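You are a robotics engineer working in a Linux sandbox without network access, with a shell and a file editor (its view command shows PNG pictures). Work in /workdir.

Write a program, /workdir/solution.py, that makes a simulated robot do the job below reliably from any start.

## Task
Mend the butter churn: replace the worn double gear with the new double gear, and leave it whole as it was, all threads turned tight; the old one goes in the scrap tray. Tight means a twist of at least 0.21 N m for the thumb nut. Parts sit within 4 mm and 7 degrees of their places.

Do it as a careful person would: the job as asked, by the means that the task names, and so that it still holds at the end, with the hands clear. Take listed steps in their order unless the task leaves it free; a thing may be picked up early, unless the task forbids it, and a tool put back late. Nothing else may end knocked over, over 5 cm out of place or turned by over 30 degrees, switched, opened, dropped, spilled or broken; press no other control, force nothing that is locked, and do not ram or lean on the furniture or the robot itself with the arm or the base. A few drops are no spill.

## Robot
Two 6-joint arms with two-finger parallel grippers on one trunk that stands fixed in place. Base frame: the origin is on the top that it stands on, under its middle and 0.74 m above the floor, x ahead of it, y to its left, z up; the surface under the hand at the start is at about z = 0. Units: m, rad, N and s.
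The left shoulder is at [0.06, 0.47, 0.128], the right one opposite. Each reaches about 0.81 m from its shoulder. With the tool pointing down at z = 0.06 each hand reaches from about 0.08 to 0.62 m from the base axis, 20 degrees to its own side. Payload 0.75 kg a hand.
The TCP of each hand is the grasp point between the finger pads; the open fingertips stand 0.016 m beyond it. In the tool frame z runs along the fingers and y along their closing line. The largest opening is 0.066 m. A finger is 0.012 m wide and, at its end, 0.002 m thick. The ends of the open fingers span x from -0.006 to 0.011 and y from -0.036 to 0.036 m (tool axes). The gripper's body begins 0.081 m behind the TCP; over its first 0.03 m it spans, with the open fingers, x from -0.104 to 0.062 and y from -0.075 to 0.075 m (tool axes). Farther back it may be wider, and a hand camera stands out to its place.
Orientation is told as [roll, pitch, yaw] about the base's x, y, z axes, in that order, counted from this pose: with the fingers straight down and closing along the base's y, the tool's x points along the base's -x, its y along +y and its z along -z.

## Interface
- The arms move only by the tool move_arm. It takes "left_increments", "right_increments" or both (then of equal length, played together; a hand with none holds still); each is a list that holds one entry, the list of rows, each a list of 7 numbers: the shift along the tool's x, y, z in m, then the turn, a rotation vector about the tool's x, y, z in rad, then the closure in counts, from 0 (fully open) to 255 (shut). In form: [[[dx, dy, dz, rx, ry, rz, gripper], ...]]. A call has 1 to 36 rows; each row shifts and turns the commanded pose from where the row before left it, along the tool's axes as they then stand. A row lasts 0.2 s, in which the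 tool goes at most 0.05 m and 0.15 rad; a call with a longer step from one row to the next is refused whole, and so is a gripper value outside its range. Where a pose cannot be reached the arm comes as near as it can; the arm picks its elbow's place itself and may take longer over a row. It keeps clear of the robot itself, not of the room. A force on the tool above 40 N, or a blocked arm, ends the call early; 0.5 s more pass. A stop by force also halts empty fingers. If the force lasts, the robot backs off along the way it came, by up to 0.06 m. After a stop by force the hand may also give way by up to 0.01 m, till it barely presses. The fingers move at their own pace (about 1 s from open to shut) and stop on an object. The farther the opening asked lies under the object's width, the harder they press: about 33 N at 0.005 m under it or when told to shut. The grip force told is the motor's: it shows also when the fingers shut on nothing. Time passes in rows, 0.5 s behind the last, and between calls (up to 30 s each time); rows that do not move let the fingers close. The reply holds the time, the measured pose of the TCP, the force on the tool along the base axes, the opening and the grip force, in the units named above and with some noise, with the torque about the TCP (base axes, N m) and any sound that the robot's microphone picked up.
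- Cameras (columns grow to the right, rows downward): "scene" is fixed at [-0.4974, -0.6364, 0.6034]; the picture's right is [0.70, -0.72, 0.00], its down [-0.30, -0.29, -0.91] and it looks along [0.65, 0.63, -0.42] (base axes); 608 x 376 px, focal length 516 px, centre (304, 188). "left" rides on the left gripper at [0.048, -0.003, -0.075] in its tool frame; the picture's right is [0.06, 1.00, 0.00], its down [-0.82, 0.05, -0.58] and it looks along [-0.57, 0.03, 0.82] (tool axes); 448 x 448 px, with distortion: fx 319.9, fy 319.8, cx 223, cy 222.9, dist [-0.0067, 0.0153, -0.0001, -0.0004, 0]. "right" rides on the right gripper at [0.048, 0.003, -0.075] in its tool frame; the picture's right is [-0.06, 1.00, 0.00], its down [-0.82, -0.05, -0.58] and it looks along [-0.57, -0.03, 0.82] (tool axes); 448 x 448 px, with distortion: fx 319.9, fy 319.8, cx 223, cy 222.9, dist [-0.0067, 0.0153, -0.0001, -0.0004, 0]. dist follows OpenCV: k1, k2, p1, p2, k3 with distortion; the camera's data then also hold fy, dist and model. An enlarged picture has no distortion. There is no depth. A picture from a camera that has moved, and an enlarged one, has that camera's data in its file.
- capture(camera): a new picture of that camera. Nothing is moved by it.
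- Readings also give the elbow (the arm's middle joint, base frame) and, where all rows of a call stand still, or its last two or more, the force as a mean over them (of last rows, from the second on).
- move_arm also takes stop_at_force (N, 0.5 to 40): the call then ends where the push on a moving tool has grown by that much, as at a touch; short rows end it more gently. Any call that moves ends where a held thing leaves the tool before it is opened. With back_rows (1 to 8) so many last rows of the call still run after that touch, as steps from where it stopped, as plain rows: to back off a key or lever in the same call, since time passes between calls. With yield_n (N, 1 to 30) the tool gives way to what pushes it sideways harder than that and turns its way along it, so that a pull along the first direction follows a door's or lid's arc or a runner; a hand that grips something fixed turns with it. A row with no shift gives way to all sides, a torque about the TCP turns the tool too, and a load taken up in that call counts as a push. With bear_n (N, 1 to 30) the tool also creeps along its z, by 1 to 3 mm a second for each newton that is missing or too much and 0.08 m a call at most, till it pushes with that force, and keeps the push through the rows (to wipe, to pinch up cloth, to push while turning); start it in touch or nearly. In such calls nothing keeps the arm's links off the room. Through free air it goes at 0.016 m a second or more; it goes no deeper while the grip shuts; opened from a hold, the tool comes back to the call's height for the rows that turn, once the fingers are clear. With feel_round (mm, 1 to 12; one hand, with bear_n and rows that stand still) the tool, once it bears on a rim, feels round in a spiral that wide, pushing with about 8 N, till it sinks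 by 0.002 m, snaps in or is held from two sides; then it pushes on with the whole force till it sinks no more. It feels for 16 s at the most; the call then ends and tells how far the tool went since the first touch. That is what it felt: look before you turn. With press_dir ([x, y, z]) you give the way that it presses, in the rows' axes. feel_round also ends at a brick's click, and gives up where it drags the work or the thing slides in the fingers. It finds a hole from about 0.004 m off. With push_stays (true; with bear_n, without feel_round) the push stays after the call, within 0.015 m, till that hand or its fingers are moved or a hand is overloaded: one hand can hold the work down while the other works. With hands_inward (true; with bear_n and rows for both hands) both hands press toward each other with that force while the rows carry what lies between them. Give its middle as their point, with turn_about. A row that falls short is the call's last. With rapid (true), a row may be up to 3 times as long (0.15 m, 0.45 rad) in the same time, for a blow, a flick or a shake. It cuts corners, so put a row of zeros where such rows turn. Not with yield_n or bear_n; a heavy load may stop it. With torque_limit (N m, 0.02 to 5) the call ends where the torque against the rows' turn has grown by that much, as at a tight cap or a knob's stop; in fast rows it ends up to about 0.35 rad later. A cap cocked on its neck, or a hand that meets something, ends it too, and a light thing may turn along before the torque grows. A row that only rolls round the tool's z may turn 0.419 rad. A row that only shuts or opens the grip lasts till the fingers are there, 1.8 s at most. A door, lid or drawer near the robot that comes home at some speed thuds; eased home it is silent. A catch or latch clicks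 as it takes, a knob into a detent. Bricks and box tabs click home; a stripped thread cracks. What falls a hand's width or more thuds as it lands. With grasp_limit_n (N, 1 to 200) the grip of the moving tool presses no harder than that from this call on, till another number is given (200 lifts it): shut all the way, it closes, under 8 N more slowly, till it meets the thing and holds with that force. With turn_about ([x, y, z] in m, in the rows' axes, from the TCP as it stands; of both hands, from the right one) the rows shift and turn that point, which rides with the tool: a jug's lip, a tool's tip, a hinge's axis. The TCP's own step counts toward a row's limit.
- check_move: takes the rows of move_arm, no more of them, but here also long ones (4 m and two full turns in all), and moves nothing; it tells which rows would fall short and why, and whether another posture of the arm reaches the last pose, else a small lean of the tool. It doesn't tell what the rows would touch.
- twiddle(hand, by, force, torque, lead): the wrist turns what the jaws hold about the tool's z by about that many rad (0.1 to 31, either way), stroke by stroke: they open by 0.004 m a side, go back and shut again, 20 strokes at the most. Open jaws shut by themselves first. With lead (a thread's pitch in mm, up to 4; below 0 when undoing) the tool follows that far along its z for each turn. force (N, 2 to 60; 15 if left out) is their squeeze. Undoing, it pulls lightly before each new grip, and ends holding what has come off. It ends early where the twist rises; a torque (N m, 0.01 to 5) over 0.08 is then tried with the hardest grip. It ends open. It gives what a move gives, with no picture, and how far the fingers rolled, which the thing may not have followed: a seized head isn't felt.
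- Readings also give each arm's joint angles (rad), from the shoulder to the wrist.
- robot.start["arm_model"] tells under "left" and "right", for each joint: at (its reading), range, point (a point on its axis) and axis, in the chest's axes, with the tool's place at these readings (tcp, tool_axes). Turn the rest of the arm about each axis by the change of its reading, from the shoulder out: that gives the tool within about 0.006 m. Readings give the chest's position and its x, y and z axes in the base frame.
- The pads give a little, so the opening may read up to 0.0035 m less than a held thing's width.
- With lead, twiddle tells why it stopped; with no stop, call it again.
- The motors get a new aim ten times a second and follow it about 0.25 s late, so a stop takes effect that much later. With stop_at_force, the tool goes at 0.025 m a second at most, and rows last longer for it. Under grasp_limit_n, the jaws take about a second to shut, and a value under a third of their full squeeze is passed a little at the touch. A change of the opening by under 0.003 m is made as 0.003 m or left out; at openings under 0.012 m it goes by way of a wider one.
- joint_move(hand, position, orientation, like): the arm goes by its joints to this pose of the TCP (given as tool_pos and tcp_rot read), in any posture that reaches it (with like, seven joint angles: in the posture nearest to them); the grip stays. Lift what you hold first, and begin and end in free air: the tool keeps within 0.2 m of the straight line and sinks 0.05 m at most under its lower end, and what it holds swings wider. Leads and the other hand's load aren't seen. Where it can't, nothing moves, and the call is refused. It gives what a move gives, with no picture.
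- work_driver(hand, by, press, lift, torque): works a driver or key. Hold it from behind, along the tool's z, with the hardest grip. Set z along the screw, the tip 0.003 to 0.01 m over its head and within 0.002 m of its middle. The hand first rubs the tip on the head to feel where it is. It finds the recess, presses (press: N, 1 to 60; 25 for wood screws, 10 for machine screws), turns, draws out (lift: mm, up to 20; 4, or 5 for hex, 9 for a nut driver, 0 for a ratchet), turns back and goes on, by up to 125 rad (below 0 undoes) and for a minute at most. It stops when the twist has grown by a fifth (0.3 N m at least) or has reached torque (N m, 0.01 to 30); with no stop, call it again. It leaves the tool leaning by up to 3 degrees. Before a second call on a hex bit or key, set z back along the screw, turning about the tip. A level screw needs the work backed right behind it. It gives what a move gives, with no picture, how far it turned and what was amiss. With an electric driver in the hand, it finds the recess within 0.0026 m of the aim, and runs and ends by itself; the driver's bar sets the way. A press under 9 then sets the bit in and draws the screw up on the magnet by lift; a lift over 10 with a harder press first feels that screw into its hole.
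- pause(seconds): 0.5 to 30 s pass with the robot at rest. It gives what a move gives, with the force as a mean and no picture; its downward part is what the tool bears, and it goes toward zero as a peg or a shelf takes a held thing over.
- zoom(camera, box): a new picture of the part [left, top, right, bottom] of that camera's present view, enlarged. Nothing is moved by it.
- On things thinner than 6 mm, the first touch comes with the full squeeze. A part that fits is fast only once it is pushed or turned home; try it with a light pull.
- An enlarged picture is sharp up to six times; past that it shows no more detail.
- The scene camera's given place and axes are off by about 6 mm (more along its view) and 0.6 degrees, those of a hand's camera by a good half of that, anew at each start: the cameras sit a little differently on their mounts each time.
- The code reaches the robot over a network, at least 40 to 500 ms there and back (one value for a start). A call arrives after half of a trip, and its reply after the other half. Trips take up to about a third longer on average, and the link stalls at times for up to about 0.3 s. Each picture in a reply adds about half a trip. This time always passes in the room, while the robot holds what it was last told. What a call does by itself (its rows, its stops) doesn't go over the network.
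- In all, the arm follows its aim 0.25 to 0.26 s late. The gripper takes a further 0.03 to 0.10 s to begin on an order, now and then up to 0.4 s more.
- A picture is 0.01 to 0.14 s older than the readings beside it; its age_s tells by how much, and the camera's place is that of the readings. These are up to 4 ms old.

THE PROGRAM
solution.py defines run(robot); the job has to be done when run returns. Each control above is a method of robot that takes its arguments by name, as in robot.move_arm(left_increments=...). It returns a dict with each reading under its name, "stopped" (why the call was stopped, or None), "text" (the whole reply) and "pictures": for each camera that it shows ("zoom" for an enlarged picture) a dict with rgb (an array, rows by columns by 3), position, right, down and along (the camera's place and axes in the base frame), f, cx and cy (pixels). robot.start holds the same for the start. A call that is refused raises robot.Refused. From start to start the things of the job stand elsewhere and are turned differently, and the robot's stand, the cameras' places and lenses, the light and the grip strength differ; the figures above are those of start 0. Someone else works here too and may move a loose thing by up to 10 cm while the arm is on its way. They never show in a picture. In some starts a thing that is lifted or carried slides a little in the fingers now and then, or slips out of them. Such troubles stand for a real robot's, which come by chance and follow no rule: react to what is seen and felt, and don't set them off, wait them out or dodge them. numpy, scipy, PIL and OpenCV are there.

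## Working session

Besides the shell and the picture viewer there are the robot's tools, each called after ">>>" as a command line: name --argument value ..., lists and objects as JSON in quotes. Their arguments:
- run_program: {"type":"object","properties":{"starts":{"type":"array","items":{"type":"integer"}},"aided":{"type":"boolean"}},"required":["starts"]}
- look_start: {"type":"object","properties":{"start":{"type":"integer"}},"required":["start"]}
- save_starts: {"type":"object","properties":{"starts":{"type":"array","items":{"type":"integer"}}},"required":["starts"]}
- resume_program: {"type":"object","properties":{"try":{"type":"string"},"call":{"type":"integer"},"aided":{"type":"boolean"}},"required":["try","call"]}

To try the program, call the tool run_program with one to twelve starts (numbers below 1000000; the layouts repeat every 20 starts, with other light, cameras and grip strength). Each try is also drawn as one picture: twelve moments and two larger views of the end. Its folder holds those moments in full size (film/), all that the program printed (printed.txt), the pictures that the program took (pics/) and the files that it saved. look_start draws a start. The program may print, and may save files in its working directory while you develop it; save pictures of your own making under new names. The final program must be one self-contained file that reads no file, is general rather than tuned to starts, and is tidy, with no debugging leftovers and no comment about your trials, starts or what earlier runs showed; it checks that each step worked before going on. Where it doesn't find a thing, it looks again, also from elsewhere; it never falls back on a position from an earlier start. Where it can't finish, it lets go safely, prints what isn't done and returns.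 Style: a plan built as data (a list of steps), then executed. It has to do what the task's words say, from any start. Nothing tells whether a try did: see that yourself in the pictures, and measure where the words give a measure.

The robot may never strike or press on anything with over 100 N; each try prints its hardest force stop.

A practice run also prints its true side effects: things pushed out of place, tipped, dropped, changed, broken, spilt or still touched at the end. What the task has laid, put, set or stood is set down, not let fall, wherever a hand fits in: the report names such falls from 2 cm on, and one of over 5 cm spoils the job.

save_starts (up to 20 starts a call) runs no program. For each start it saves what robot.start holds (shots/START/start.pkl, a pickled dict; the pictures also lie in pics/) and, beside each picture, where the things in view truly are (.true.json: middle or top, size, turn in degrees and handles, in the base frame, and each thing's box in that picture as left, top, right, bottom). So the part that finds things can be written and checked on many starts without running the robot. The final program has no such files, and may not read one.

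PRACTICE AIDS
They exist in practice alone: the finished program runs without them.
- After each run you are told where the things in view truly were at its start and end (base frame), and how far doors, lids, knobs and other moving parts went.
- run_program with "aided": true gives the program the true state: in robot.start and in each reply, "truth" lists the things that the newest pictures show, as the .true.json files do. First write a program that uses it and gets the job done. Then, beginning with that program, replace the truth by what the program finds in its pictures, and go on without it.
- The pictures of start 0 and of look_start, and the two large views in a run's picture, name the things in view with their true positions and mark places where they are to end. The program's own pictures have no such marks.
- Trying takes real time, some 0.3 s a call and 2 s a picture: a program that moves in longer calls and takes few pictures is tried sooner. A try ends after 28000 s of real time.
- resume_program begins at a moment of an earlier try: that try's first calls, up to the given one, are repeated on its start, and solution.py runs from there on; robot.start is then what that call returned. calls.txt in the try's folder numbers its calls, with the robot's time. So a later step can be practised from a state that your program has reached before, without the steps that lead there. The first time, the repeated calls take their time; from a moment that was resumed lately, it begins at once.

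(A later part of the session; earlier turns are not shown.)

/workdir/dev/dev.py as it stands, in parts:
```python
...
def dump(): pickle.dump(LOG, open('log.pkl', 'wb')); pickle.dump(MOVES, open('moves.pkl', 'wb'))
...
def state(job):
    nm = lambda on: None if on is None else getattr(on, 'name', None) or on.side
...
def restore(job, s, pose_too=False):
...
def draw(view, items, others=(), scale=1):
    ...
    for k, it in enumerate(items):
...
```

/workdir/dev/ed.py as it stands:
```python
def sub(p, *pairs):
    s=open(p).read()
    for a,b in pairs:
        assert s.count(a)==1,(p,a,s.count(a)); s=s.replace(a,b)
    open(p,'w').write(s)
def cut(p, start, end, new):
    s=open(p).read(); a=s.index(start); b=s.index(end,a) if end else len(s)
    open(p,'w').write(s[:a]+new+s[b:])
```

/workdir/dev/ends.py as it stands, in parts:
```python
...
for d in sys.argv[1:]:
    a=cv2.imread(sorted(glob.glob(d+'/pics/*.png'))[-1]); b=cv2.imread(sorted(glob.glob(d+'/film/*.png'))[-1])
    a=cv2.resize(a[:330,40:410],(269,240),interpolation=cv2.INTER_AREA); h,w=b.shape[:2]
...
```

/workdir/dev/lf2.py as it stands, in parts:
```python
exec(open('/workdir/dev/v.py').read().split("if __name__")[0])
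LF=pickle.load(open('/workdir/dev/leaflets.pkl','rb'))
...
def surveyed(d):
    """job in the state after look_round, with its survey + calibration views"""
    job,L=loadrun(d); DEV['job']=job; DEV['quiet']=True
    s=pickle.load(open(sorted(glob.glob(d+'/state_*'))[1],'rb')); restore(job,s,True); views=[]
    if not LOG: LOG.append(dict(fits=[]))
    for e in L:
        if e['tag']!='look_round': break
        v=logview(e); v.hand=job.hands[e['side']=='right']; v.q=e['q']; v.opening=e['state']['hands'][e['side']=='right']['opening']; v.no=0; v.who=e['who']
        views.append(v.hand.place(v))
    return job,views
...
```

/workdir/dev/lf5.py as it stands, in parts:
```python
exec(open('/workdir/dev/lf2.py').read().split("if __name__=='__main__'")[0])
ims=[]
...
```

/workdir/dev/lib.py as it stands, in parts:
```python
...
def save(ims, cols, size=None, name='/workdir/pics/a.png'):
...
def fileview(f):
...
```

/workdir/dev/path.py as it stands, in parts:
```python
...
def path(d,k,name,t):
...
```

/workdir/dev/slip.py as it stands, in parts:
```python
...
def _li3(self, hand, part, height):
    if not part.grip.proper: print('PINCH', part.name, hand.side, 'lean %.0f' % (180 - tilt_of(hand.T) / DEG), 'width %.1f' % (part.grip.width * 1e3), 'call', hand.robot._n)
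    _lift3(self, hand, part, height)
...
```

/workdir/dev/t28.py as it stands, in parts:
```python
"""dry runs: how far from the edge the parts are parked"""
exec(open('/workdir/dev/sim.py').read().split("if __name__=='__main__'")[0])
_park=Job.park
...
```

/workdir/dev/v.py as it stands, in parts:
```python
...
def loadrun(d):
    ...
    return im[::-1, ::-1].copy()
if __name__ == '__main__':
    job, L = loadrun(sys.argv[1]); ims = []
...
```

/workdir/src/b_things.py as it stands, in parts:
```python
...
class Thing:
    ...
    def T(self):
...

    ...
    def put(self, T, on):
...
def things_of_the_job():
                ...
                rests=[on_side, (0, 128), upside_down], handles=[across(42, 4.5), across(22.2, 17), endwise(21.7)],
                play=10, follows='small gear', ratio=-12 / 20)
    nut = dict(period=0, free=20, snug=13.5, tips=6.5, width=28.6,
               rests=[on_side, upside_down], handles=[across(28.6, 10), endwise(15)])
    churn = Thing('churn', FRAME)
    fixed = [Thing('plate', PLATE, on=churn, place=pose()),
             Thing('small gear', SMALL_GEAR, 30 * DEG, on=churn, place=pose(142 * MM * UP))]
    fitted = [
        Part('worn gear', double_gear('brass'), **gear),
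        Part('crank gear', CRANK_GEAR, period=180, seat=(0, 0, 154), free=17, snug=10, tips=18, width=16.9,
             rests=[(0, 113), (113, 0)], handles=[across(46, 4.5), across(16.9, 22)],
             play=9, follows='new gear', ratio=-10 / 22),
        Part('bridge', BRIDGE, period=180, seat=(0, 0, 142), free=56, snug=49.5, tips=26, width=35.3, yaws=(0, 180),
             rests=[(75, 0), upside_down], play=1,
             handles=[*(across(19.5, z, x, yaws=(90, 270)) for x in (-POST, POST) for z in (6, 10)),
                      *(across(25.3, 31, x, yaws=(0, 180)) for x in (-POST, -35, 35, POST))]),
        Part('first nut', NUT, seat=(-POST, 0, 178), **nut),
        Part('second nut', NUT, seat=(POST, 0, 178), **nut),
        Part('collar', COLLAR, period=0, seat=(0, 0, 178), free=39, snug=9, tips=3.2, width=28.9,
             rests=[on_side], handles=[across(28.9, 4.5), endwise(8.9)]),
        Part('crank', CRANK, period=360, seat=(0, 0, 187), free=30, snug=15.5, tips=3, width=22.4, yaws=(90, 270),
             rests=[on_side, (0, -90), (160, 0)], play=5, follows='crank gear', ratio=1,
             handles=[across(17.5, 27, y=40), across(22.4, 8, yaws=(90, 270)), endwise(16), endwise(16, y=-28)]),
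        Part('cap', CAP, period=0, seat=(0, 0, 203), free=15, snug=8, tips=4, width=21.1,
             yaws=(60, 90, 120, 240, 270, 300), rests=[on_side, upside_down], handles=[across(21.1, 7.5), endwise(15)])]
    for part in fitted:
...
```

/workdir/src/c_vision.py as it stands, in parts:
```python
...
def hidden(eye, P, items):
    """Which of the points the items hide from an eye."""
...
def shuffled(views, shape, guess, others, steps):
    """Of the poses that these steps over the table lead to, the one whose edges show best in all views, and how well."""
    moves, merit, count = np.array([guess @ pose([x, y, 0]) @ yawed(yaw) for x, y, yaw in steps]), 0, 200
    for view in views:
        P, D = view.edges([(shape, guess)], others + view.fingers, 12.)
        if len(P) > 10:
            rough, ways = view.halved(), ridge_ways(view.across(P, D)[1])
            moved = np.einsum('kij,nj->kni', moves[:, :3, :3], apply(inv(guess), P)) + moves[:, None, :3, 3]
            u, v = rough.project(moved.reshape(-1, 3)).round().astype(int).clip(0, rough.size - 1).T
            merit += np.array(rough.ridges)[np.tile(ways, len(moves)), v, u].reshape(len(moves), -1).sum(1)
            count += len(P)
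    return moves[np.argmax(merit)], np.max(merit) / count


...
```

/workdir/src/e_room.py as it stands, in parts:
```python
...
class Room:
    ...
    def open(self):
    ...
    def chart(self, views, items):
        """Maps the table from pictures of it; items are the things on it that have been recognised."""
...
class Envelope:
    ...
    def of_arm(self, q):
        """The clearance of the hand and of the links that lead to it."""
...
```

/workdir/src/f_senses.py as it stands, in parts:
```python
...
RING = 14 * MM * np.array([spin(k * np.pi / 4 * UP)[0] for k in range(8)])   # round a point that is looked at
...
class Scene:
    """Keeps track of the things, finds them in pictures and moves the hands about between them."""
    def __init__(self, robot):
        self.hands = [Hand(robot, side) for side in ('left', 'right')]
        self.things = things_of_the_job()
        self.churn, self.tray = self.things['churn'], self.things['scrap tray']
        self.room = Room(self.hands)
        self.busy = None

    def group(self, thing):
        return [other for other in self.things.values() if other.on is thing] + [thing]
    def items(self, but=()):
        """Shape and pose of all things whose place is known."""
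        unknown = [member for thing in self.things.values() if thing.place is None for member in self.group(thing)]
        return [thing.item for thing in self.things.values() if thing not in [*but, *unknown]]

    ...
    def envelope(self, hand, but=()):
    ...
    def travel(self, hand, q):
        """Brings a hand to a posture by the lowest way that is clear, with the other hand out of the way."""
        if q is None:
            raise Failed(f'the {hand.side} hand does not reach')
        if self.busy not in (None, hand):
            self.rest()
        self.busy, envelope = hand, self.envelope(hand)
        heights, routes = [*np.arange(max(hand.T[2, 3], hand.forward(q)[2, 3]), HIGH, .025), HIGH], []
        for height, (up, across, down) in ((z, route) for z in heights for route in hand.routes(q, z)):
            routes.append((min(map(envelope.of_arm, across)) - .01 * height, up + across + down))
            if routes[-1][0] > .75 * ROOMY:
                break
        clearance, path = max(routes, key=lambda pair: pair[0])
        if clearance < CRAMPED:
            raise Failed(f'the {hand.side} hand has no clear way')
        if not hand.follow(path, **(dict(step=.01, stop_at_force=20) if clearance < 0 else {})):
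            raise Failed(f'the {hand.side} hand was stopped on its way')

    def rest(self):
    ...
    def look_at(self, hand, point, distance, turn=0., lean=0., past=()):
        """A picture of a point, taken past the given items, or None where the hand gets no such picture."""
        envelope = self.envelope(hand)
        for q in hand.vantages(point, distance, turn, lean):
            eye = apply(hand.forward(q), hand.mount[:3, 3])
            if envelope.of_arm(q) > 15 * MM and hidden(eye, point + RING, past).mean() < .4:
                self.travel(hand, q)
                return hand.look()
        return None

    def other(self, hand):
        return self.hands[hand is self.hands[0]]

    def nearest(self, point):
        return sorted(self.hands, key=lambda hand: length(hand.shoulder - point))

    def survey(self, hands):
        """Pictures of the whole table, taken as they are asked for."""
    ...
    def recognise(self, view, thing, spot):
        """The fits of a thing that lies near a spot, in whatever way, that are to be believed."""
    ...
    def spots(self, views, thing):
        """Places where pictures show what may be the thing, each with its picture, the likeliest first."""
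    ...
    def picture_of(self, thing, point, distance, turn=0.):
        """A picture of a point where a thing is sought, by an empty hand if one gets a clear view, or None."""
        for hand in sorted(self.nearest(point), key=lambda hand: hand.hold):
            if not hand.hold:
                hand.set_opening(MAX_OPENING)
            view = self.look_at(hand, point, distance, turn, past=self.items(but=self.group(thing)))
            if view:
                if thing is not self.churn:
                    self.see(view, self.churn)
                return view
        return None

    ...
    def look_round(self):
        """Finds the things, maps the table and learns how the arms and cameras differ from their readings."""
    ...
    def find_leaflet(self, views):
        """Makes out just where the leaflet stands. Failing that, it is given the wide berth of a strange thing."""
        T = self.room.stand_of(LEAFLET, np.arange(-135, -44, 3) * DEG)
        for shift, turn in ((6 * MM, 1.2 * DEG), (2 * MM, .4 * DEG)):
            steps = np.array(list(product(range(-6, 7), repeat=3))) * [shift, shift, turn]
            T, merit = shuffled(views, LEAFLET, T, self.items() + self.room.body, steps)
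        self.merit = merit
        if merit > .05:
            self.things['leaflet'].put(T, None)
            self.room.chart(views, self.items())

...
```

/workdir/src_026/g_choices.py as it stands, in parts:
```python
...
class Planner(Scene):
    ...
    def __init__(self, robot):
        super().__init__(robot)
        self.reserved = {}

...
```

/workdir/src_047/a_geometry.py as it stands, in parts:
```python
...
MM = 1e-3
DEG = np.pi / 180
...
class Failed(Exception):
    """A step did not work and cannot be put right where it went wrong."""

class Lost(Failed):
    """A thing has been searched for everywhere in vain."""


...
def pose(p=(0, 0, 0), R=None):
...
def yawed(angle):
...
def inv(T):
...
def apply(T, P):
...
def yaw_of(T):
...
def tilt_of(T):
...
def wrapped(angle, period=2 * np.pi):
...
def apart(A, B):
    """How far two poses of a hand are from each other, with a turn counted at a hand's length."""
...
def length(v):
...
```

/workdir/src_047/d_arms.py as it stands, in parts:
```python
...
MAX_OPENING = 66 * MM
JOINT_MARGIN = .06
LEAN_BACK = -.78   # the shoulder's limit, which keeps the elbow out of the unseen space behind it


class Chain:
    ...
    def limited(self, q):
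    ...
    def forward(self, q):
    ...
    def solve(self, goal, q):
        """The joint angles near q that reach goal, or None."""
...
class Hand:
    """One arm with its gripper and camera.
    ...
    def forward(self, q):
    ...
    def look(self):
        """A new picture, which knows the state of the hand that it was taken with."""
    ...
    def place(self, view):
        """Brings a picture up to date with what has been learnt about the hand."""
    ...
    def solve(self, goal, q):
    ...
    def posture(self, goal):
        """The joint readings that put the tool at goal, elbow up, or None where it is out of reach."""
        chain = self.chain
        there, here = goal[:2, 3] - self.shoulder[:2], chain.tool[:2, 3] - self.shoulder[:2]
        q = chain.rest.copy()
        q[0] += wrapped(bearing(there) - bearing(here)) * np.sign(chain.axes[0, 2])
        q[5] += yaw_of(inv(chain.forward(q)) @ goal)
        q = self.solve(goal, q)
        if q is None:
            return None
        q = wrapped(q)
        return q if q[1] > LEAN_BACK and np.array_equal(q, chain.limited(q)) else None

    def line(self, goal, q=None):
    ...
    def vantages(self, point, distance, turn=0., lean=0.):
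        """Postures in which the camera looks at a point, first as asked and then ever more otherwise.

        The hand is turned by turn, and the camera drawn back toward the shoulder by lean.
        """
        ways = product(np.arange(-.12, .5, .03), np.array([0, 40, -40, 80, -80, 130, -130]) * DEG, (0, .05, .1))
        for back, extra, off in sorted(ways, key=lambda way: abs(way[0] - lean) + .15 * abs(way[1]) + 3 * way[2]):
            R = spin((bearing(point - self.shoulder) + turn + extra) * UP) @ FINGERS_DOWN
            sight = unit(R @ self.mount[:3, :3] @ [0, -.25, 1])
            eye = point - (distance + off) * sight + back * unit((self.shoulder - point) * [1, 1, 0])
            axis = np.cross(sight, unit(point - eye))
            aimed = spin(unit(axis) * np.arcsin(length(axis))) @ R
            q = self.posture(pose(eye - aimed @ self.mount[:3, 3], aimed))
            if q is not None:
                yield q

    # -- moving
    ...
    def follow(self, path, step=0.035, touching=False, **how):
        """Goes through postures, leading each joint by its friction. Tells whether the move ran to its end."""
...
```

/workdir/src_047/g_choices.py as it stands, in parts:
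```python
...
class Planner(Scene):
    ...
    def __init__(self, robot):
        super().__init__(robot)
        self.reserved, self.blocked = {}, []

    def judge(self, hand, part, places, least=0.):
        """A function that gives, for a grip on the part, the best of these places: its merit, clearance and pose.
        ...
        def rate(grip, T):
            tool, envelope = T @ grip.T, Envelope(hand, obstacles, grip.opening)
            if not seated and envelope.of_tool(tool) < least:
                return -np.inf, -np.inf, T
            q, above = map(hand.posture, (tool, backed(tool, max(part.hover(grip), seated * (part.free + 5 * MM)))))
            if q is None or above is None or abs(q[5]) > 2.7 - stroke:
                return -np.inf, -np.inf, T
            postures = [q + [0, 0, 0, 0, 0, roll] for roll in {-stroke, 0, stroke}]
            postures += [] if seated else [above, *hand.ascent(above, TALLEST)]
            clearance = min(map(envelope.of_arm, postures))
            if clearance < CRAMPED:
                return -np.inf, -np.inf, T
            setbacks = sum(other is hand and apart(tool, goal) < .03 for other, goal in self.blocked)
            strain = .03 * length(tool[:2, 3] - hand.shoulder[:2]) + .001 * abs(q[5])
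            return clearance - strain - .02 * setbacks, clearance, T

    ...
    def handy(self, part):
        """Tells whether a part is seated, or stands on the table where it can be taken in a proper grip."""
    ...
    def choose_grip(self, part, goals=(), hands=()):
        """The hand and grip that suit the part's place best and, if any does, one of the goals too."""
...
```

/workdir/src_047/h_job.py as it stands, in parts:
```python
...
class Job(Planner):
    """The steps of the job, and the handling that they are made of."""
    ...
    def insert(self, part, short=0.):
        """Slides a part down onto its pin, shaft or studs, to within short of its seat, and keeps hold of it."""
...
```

View /workdir/pics/a.png

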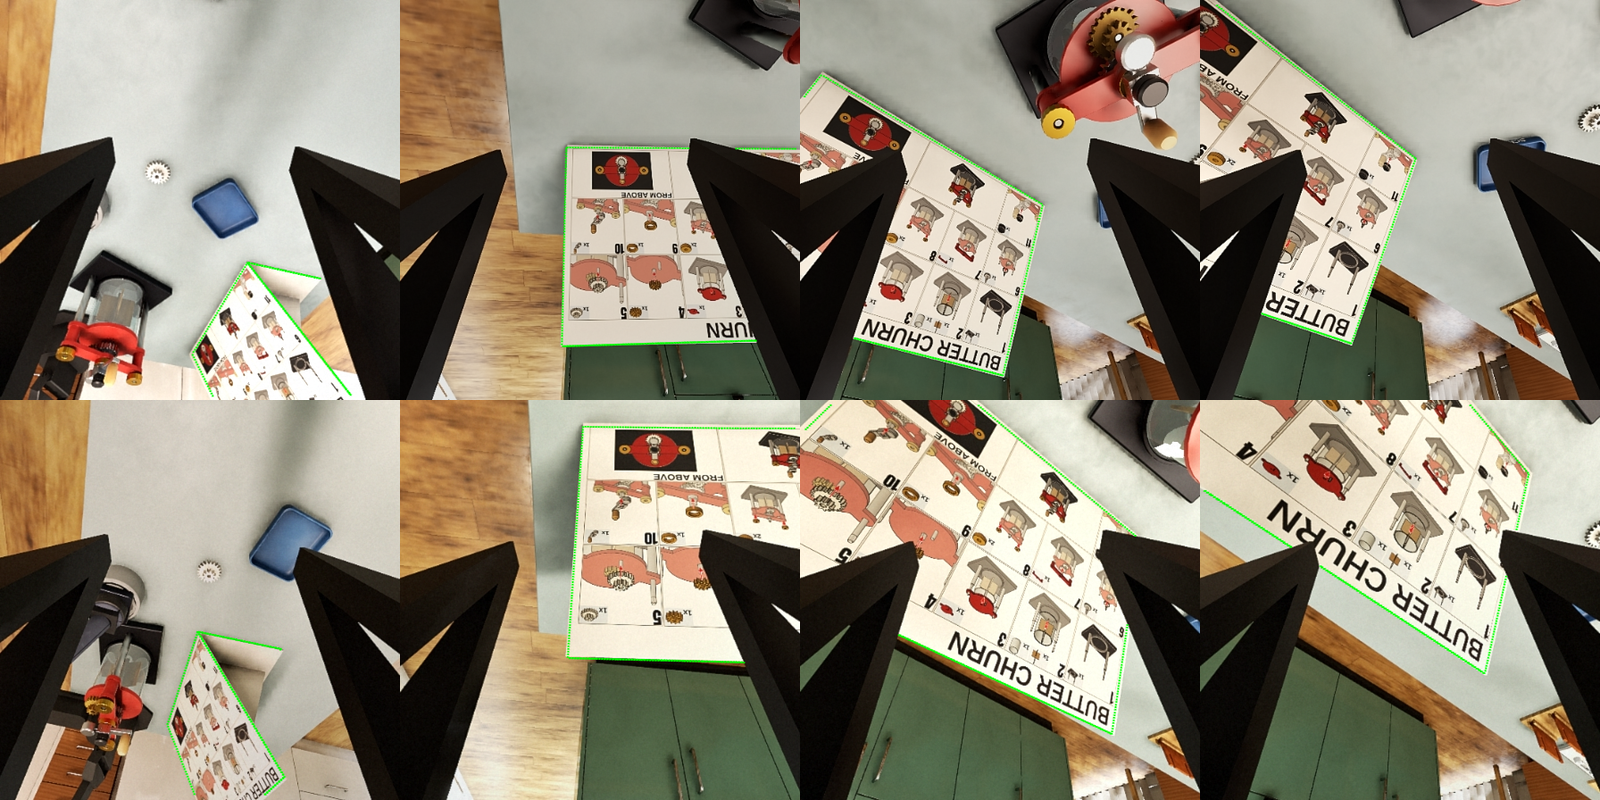

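View /workdir/pics/b.png

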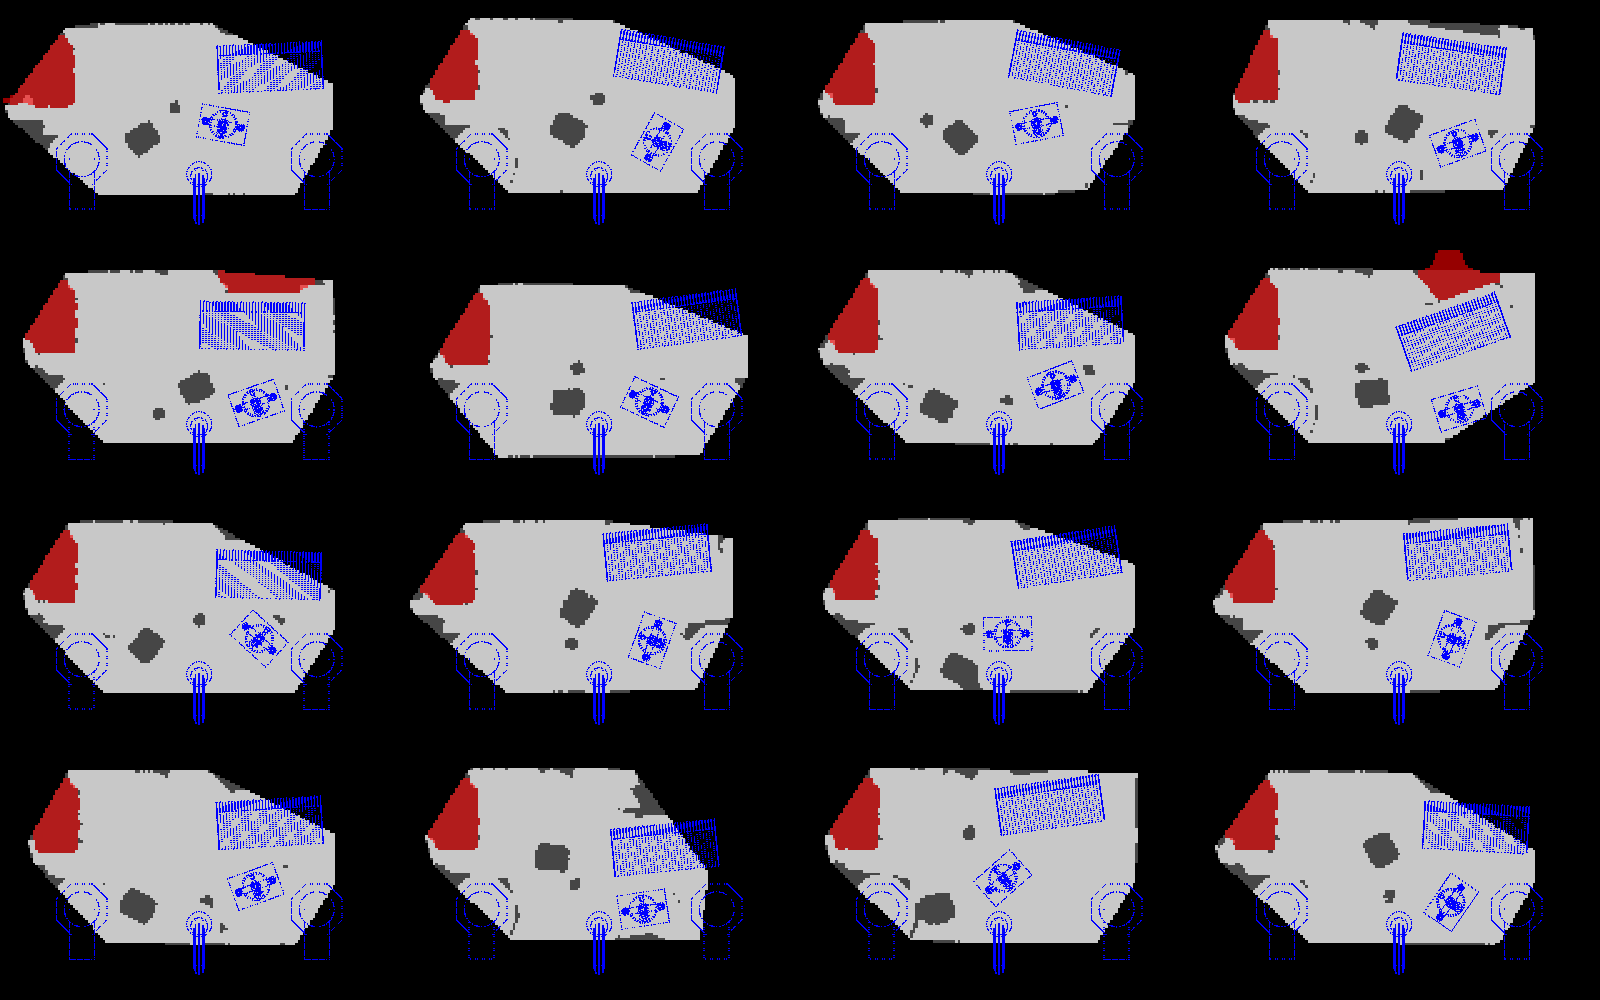

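```bash
cd /workdir && python3 - <<'E'
import sys; sys.path.insert(0,'dev')
from ed import *
sub('src/a_geometry.py',
('''class Lost(Failed):''','''class Stopped(Failed):
    """A hand did not get to a posture."""


class Lost(Failed):'''))
sub('src/d_arms.py',
('''        q = self.solve(goal, q)
        if q is None:
            return None
        q = wrapped(q)
        return q if q[1] > LEAN_BACK and np.array_equal(q, chain.limited(q)) else None
''','''        facing, q = q[0], self.solve(goal, q)
        if q is None or abs(wrapped(q[0] - facing)) > SIDEWAYS:
            return None
        q = wrapped(q)
        return q if q[1] > LEAN_BACK and np.array_equal(q, chain.limited(q)) else None
'''),
('''LEAN_BACK = -.78   # the shoulder's limit, which keeps the elbow out of the unseen space behind it
''','''LEAN_BACK = -.78   # the shoulder's limit, which keeps the elbow out of the unseen space behind it
SIDEWAYS = 1.1     # how far an arm may face away from its tool
'''),
('''            q = self.posture(pose(eye - aimed @ self.mount[:3, 3], aimed))
            if q is not None:
                yield q
''','''            tool = pose(eye - aimed @ self.mount[:3, 3], aimed)
            q = self.posture(tool) if length(tool[:2, 3] - self.shoulder[:2]) > .14 else None
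            if q is not None:
                yield q
'''))
sub('src/f_senses.py',
('''        self.merit = merit
        if merit > .05:''','''        if merit > .18:'''),
('''        self.busy = None

    def group''','''        self.busy, self.blocked = None, []

    def group'''),
('''        unknown = [member for thing in self.things.values() if thing.place is None for member in self.group(thing)]
''','''        unknown = [member for thing in self.things.values() for member in self.group(thing)
                   if thing.place is None or (thing.missing and thing.on is None and isinstance(thing, Part))]
'''),
('''            raise Failed(f'the {hand.side} hand has no clear way')
        if not hand.follow(path, **(dict(step=.01, stop_at_force=20) if clearance < 0 else {})):
            raise Failed(f'the {hand.side} hand was stopped on its way')
''','''            raise Stopped(f'the {hand.side} hand has no clear way')
        way = np.array([hand.q, *path])
        if not hand.follow(path, **(dict(step=.01, stop_at_force=20) if clearance < 0 else {})):
            hand.follow(way[:max(1, length(way - hand.q).argmin())][::-1][:4], step=.015)
            raise Stopped(f'the {hand.side} hand was stopped on its way')

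    def setbacks(self, hand, tool):
        """How often a hand has failed to get to about that pose."""
        return sum(other is hand and apart(tool, goal) < .03 for other, goal in self.blocked)
'''),
('''        envelope = self.envelope(hand)
        for q in hand.vantages(point, distance, turn, lean):
            eye = apply(hand.forward(q), hand.mount[:3, 3])
            if envelope.of_arm(q) > 15 * MM and hidden(eye, point + RING, past).mean() < .4:
                self.travel(hand, q)
                return hand.look()
        return None
''','''        envelope = self.envelope(hand)

        def good(q):
            tool = hand.forward(q)
            return (envelope.of_arm(q) > 15 * MM and not self.setbacks(hand, tool)
                    and hidden(apply(tool, hand.mount[:3, 3]), point + RING, past).mean() < .4)

        for q in islice(filter(good, hand.vantages(point, distance, turn, lean)), 3):
            try:
                self.travel(hand, q)
                return hand.look()
            except Stopped:
                self.blocked.append((hand, hand.forward(q)))
        return None
'''),
('''past=self.items(but=self.group(thing)))''','''past=self.items(but=self.group(thing)) + self.room.body)'''))
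sub('src/g_choices.py',
('''self.reserved, self.blocked = {}, []''','''self.reserved = {}'''),
('''            setbacks = sum(other is hand and apart(tool, goal) < .03 for other, goal in self.blocked)
''',''),
('''clearance - strain - .02 * setbacks, clearance''','''clearance - strain - .02 * self.setbacks(hand, tool) ** 5, clearance'''))
E
awk 'length>120 {print FILENAME": "FNR}' src/*.py; grep -n "self.blocked" src/*.py
```

```text
src/c_vision.py: 268
src/f_senses.py:25:        self.busy, self.blocked = None, []
src/f_senses.py:73:        return sum(other is hand and apart(tool, goal) < .03 for other, goal in self.blocked)
src/f_senses.py:94:                self.blocked.append((hand, hand.forward(q)))
src/h_job.py:26:            self.blocked.append((hand, planned))
src/h_job.py:33:                    self.blocked.pop()
```

>>> save_starts --starts '[220,225,228,229]'

```text
shots/220: start.pkl, pics/000_scene.true.json, pics/000_right.true.json, pics/000_left.true.json
shots/225: start.pkl, pics/000_scene.true.json, pics/000_right.true.json, pics/000_left.true.json
shots/228: start.pkl, pics/000_scene.true.json, pics/000_right.true.json, pics/000_left.true.json
shots/229: start.pkl, pics/000_scene.true.json, pics/000_right.true.json, pics/000_left.true.json
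```

```bash
cd /workdir && python3 - <<'E'
import sys; sys.path.insert(0,'dev')
from ed import *
sub('src/c_vision.py',('''"""Of the poses that these steps over the table lead to, the one whose edges show best in all views, and how well."""''','''"""Tries steps over the table, and returns the pose in which the edges show best in all views, and how well."""'''))
E
cat > dev/replay.py <<'E'
"""replays the first look of an unlogged try on its own pictures"""
exec(open('/workdir/dev/v.py').read().split("if __name__")[0])
def replay(d):
    n=d.split('start')[1]
    class FakeRobot:
        class Refused(Exception): pass
        _n=0
    r=FakeRobot(); r.start=pickle.load(open('/workdir/shots/%s/start.pkl'%n,'rb'))
    job=Job(r); DEV['job']=job; DEV['quiet']=True; LOG.append(dict(fits=[]))
    told={h.side:h.mount.copy() for h in job.hands}
    def load(f):
        v=fileview(f); h=job.hands['right' in os.path.basename(f)]; tool=v.T@inv(told[h.side])
        b,h.bias=h.bias,np.zeros(12); q=h.posture(tool); h.bias=b
        if q is None: q=h.chain.solve(tool,h.chain.rest)
        v.hand,v.q,v.opening,v.no=h,q,MAX_OPENING,0; h.q=q; return h.place(v)
    files=[f for f in sorted(glob.glob(d+'/pics/*.png')) if '/000_' not in f]; it=iter(files)
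    travel,look=Scene.travel,Hand.look
    Scene.travel=lambda *a: None
    Hand.look=lambda self: load(next(it))
    c=d+'/replayed.pkl'
    if os.path.exists(c): restore(job,pickle.load(open(c,'rb')),True)
    else: job.look_round(); pickle.dump(state(job),open(c,'wb'))
    Scene.travel,Hand.look=travel,look
    return job,(lambda k: load(glob.glob(d+'/pics/%03d_*.png'%k)[0]))
if __name__=='__main__':
    for d in sys.argv[1:]:
        job,pic=replay(d); print(d,[(n,(t.T[:3,3]*1e3).round(),round(yaw_of(t.T)/DEG)) for n,t in job.things.items() if t.on is None and t.place is not None])
E
(python3 dev/replay.py runs/047_start228 runs/047_start220 & python3 dev/replay.py runs/047_start225; wait)
```

```text
runs/047_start225 [('churn', array([  62., -175.,    0.]), -81), ('new gear', array([161.,  93.,   2.]), 22), ('scrap tray', array([263., 190.,   3.]), 82), ('leaflet', array([ 304., -262.,    0.]), -84)]
runs/047_start228 [('churn', array([185., -13.,  -1.]), -49), ('new gear', array([365., 120.,   1.]), 32), ('scrap tray', array([ 63., 249.,  -0.]), 106), ('leaflet', array([ 476., -202.,    0.]), -82)]
runs/047_start220 [('churn', array([  51., -188.,    3.]), -58), ('new gear', array([125., -26.,  -0.]), 16), ('scrap tray', array([ 87., 149.,  -0.]), 108), ('leaflet', array([ 379., -228.,    0.]), -98)]
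```

```bash
cd /workdir && cat > dev/t34.py <<'E'
exec(open('/workdir/dev/replay.py').read().split("if __name__=='__main__'")[0])
CASES={'228':('second nut',(468,474,488,490,506,508,510),{'crank':(.225,-.26,-6),'cap':(.246,-.34,0),'first nut':(.16,.28,0),'collar':(.17,-.2,0),'worn gear':(.063,.249,0)}),
 '225':('crank gear',(468,470,472,489,506,508,529,566),{'crank':(.08,.077,-3),'cap':(.14,.21,0),'first nut':(.16,-.06,0),'collar':(.2,.056,0),'worn gear':(.263,.19,0),'bridge':(.183,0,-15),'second nut':(.2,.35,0)}),
 '220':('bridge',(394,433),{'crank':(.182,-.124,-110),'cap':(.165,-.17,0),'first nut':(.222,-.085,0),'collar':(.162,-.066,0),'second nut':(.2,-.036,0),'worn gear':(.087,.149,0)})}
n=sys.argv[1]; name,pics,where=CASES[n]
job,pic=replay('runs/047_start'+n)
for k,(x,y,a) in where.items(): job.things[k].put(pose([x,y,0])@yawed(a*DEG),None)
g=job.things['new gear']; g.on,g.place=job.churn,g.seat
t=job.things[name]; t.put(pose([.2,-.25,.15]),None); t.missing=True; best=[]; ims=[]; views=[]
for k in pics:
    v=pic(k); sp=job.spots([v],t); print(k,[(s*1e3).round()[:2] for s,_ in sp[:4]])
    if sp and length(sp[0][0]-v.eye)<.33:
        fits=job.recognise(v,t,sp[0][0]); print('    ',[('%.2f/%d'%(f.score,f.count),(apply(f.T,t.shape.middle)*1e3).round(),round(tilt_of(f.T)/DEG)) for f in fits]); best+=fits
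        if fits: ims.append(draw(v,[(t.shape,max(fits,key=lambda f:f.evidence).T),job.things['leaflet'].item],v.fingers))
T=max(best,key=lambda f:f.evidence).T; t.put(T,None); t.missing=False
pickle.dump(state(job),open('runs/047_start%s/found.pkl'%n,'wb'))
print('handy',job.handy(t)); t0=time.time()
try:
    h,g=job.choose_grip(t); print(h.side,g.proper,'lean %.0f'%(180-tilt_of(t.T@g.T)/DEG),'width',g.width,job.judge(h,t,[t.T])(g)[:2],time.time()-t0)
except Failed as e: print(e)
save(ims[:4],4,400,'/workdir/pics/c%s.png'%n)
E
(python3 dev/t34.py 228 > /tmp/a228 2>&1; python3 dev/t34.py 220 > /tmp/a220 2>&1) & python3 dev/t34.py 225 > /tmp/a225 2>&1; wait; cat /tmp/a228 /tmp/a225 /tmp/a220
```

```text
468 [array([ 361., -190.])]
     [('0.87/52', array([ 367., -188.,    4.]), 0)]
474 [array([ 116., -167.]), array([ 358., -193.])]
488 [array([ 359., -196.])]
490 [array([ 359., -194.])]
506 [array([ 358., -189.]), array([ 120., -170.])]
508 [array([ 361., -188.])]
510 [array([ 121., -171.]), array([ 359., -191.])]
handy True
right True lean 0 width 0.0286 (np.float64(-0.004394694606035469), np.float64(0.008896446061293743)) 0.7114138603210449
468 [array([298.,   4.])]
     [('0.85/265', array([310., -16.,  32.]), 0)]
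470 [array([301.,  -1.]), array([137.,  28.])]
     [('0.82/188', array([311., -17.,  32.]), 0)]
472 [array([301.,   1.]), array([195., -36.]), array([230.,  17.])]
     [('0.84/293', array([310., -17.,  32.]), 0)]
489 [array([320., -10.]), array([203.,   2.]), array([ 67., 103.]), array([269.,  -8.])]
     [('0.81/188', array([308., -19.,  31.]), 1)]
506 [array([295.,  14.]), array([ 134., -176.]), array([120.,  39.])]
508 [array([311.,   2.]), array([219.,  16.]), array([185., -50.]), array([ 134., -242.])]
     [('0.85/321', array([310., -17.,  31.]), 0)]
529 [array([302.,  -1.]), array([141.,  27.])]
     [('0.85/202', array([309., -14.,  34.]), 1)]
566 [array([311.,   1.]), array([217.,  15.]), array([185., -49.]), array([ 133., -244.])]
     [('0.84/304', array([310., -17.,  32.]), 0)]
handy False
left False lean 40 width 0.0169 (np.float64(0.0034091033219713317), np.float64(0.02117135555155006)) 2.455162763595581
394 [array([ 218., -325.])]
     [('0.81/225', array([ 223., -321.,    7.]), 75)]
433 [array([ 218., -326.])]
     [('0.80/240', array([ 220., -319.,   14.]), 75)]
handy False
right False lean 10 width 0.0195 (np.float64(0.015570460059483952), 0.025) 0.3847508430480957
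```

```bash
cd /workdir && python3 - <<'E'
import sys; sys.path.insert(0,'dev')
from ed import *
sub('dev/sim.py',
("exec(open('/workdir/dev/v.py').read().split(\"if __name__\")[0])","exec(open('/workdir/dev/lf2.py').read().split(\"if __name__=='__main__'\")[0])"),
('''    job,L=loadrun(d); DEV['job']=job
    restore(job,pickle.load(open(sorted(glob.glob(d+'/state_*'))[1],'rb')),True)
''','''    job,views=surveyed(d); views=[v for v in views if 'survey' in v.who or 'calibrate' in v.who]
    job.things['leaflet'].place=None; job.room.chart(views,job.items()); job.find_leaflet(views)
'''))
E
time python3 dev/t28.py runs/048_start220 runs/040_start121 runs/040_start122 runs/040_start123 runs/039_start124 runs/042_start145 runs/042_start146 runs/042_start147 runs/042_start148 runs/042_start149 runs/040_start130 runs/040_start131 runs/042_start152 runs/042_start153 runs/042_start154 runs/037_start115 runs/037_start116 runs/040_start137 runs/042_start158 runs/042_start159 | cut -c1-330
```

```text
Traceback (most recent call last):
  File "/workdir/dev/t28.py", line 2, in <module>
    exec(open('/workdir/dev/sim.py').read().split("if __name__=='__main__'")[0])
    ~~~~^^^^^^^^^^^^^^^^^^^^^^^^^^^^^^^^^^^^^^^^^^^^^^^^^^^^^^^^^^^^^^^^^^^^^^^^
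  File "<string>", line 2
    exec(open('/workdir/dev/lf2.py').read().split("
                                                  ^
SyntaxError: unterminated string literal (detected at line 2)

real	0m0.032s
user	0m0.030s
sys	0m0.005s
```

View /workdir/pics/b.png

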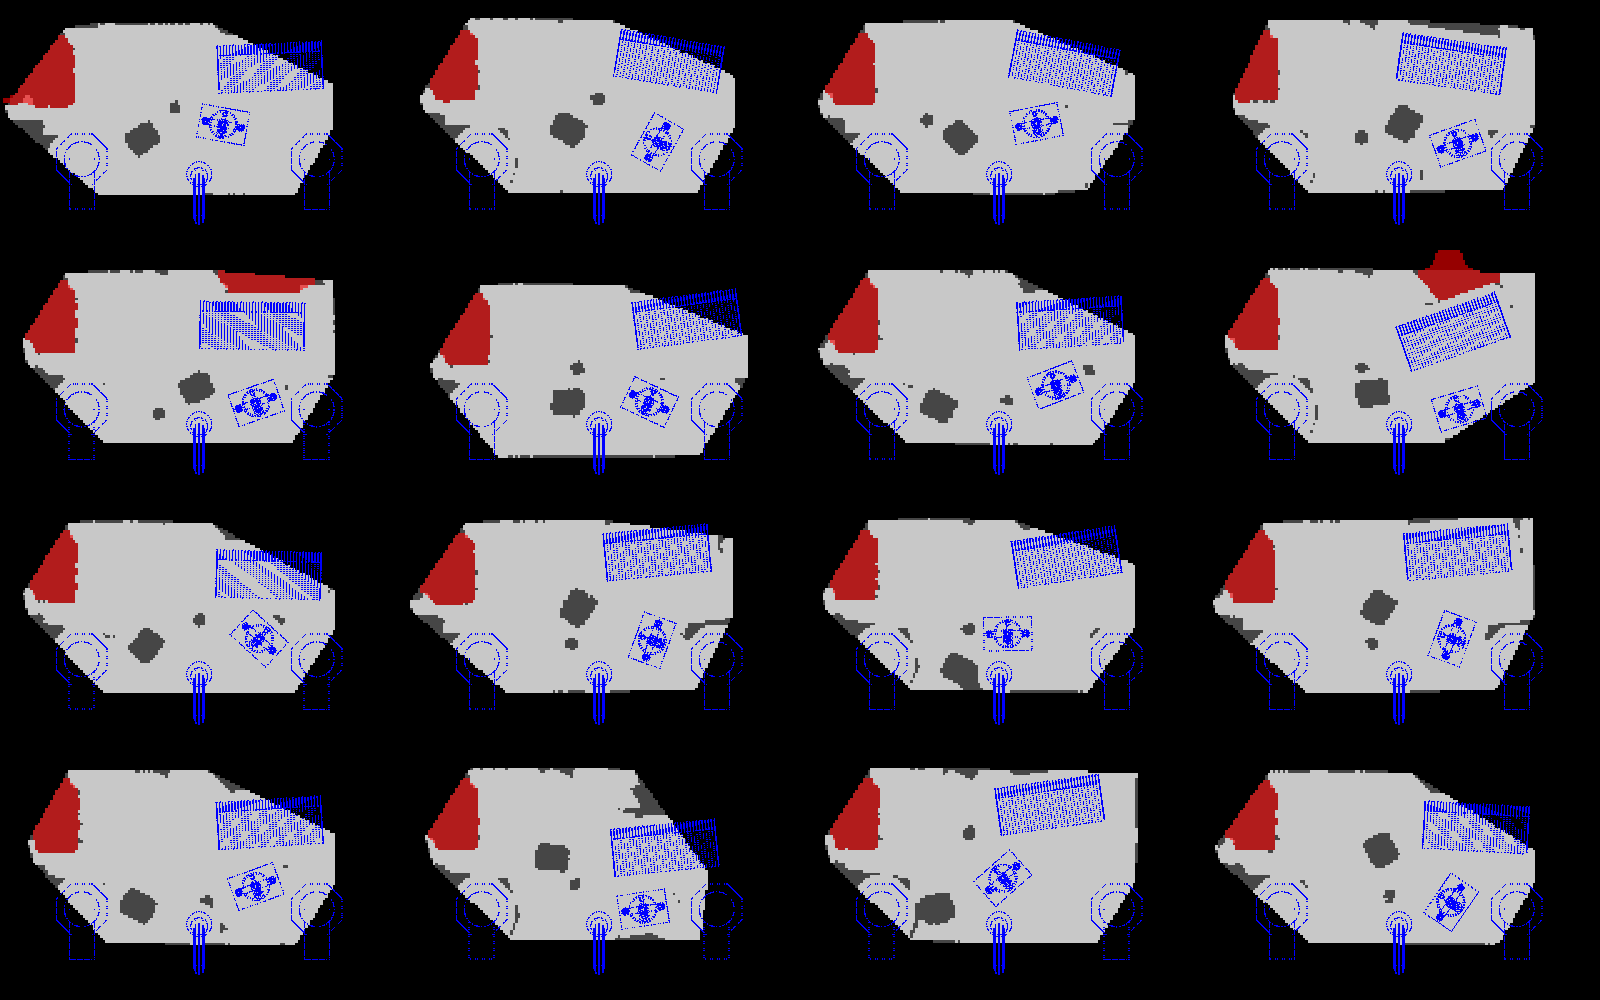

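```bash
cd /workdir && sed -i "2s/.*/exec(open('\/workdir\/dev\/lf2.py').read().rsplit('if __name__',1)[0])/" dev/sim.py && head -3 dev/sim.py && time python3 dev/t28.py runs/048_start220 runs/040_start121 runs/040_start122 runs/040_start123 runs/039_start124 runs/042_start145 runs/042_start146 runs/042_start147 runs/042_start148 runs/042_start149 runs/040_start130 runs/040_start131 runs/042_start152 runs/042_start153 runs/042_start154 runs/037_start115 runs/037_start116 runs/040_start137 runs/042_start158 runs/042_start159 | cut -c1-330
```

```text
"""offline dry run of the plan after look_round, with ideal arms and blind trust"""
exec(open('/workdir/dev/lf2.py').read().rsplit('if __name__',1)[0])
VERB=os.environ.get('V')
040_start121 ok ['[262, 77]'] [] cap 18/21 crank 15/20 colla 20/34 firstn 20/41 seconn 14/20 bridg 20/21 crankg 20/44 worng 28/48
048_start220 ok ['[261, 77]'] [] cap 32/32 crank 31/36 colla 32/32 firstn 32/36 seconn 28/40 bridg 23/20 crankg 34/44 worng 31/49
040_start122 ok ['[274, 80]'] [] cap 20/24 crank 20/22 colla 21/31 firstn 16/20 seconn 17/28 bridg 20/21 crankg 15/21 worng 20/45 newg 20/44
040_start123 ok ['[262, 77]'] [] cap 22/33 crank 29/36 colla 22/38 firstn 28/39 seconn 21/37 bridg 20/23 crankg 30/42 worng 20/47
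039_start124 ok ['[262, 77]'] [] cap 22/20 crank 29/33 colla 25/24 firstn 28/28 seconn 18/21 bridg 24/20 crankg 25/37 worng 24/47
042_start145 ok ['[262, 77]'] [] cap 15/21 crank 17/40 colla 28/44 firstn 4/20 seconn 18/25 bridg 23/47 crankg 35/48 worng 22/40
042_start146 ok ['[272, 80]'] [] cap 19/23 crank 16/26 colla 14/20 firstn 15/22 seconn 21/47 bridg 17/21 crankg 25/47 worng 26/48 newg 29/48
042_start147 ok ['[272, 80]'] [] cap 20/22 crank 16/21 colla 12/20 firstn 22/47 seconn 27/49 bridg 21/21 crankg 33/50 worng 20/43 newg 22/43
042_start148 ok ['[257, 74]'] [] cap 21/21 crank 27/27 colla 20/22 firstn 20/20 seconn 20/31 bridg 20/20 crankg 24/27
042_start149 ok ['[268, 77]'] [] cap 23/36 crank 21/40 colla 26/40 firstn 30/42 seconn 14/23 bridg 20/23 crankg 29/46 worng 20/47
040_start131 ok ['[256, 74]'] [] cap 20/22 crank 21/24 colla 19/26 firstn 21/20 seconn 25/27 bridg 20/23 crankg 31/33
040_start130 ok ['[261, 77]'] [] cap 19/21 crank 28/39 colla 14/20 firstn 29/40 seconn 32/46 bridg 20/37 crankg 20/46 worng 31/52
042_start152 ok ['[250, 74]'] [] cap 20/30 crank 30/35 colla 33/39 firstn 24/34 seconn 30/40 bridg 20/25 crankg 20/39
042_start153 ok ['[261, 77]'] [] cap 17/21 crank 23/42 colla 11/20 firstn 13/23 seconn 23/47 bridg 30/41 crankg 30/49 worng 31/52
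042_start154 ok ['[262, 77]'] [] cap 23/32 crank 27/36 colla 27/39 firstn 20/40 seconn 29/41 bridg 19/20 crankg 24/44 worng 30/50
037_start115 ok ['[262, 77]'] [] cap 20/25 crank 33/40 colla 30/32 firstn 15/21 seconn 31/43 bridg 20/21 crankg 25/43 worng 20/47
040_start137 ok ['[262, 77]'] [] cap 30/30 crank 32/35 colla 27/38 firstn 32/35 seconn 32/40 bridg 20/22 crankg 18/39 newg 19/44
037_start116 ok ['[272, 80]'] [] cap 21/34 crank 23/38 colla 17/24 firstn 13/20 seconn 20/43 bridg 20/26 crankg 26/47 worng 20/46 newg 30/46
042_start158 ok ['[262, 77]'] [] cap 30/32 crank 27/36 colla 16/22 firstn 34/37 seconn 34/41 bridg 20/22 crankg 31/45 newg 33/49
042_start159 ok ['[262, 77]'] [] cap 18/20 crank 27/32 colla 19/25 firstn 21/30 seconn 29/37 bridg 33/42 crankg 24/20 worng 24/46
real	4m20.772s
user	8m32.797s
sys	0m1.590s
```

```bash
cd /workdir && cp -r src src_049 2>/dev/null; cat src/[a-z]_*.py > solution.py && python3 -c "import solution; print('ok')" && awk 'length>120' solution.py | head && wc -l solution.py && ls runs | tail -5; python3 -m pyflakes solution.py 2>&1 | head
```

```text
ok
2218 solution.py
047_start232
047_start233
047_start234
047_start238
048_start220
python3.13: No module named pyflakes
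```

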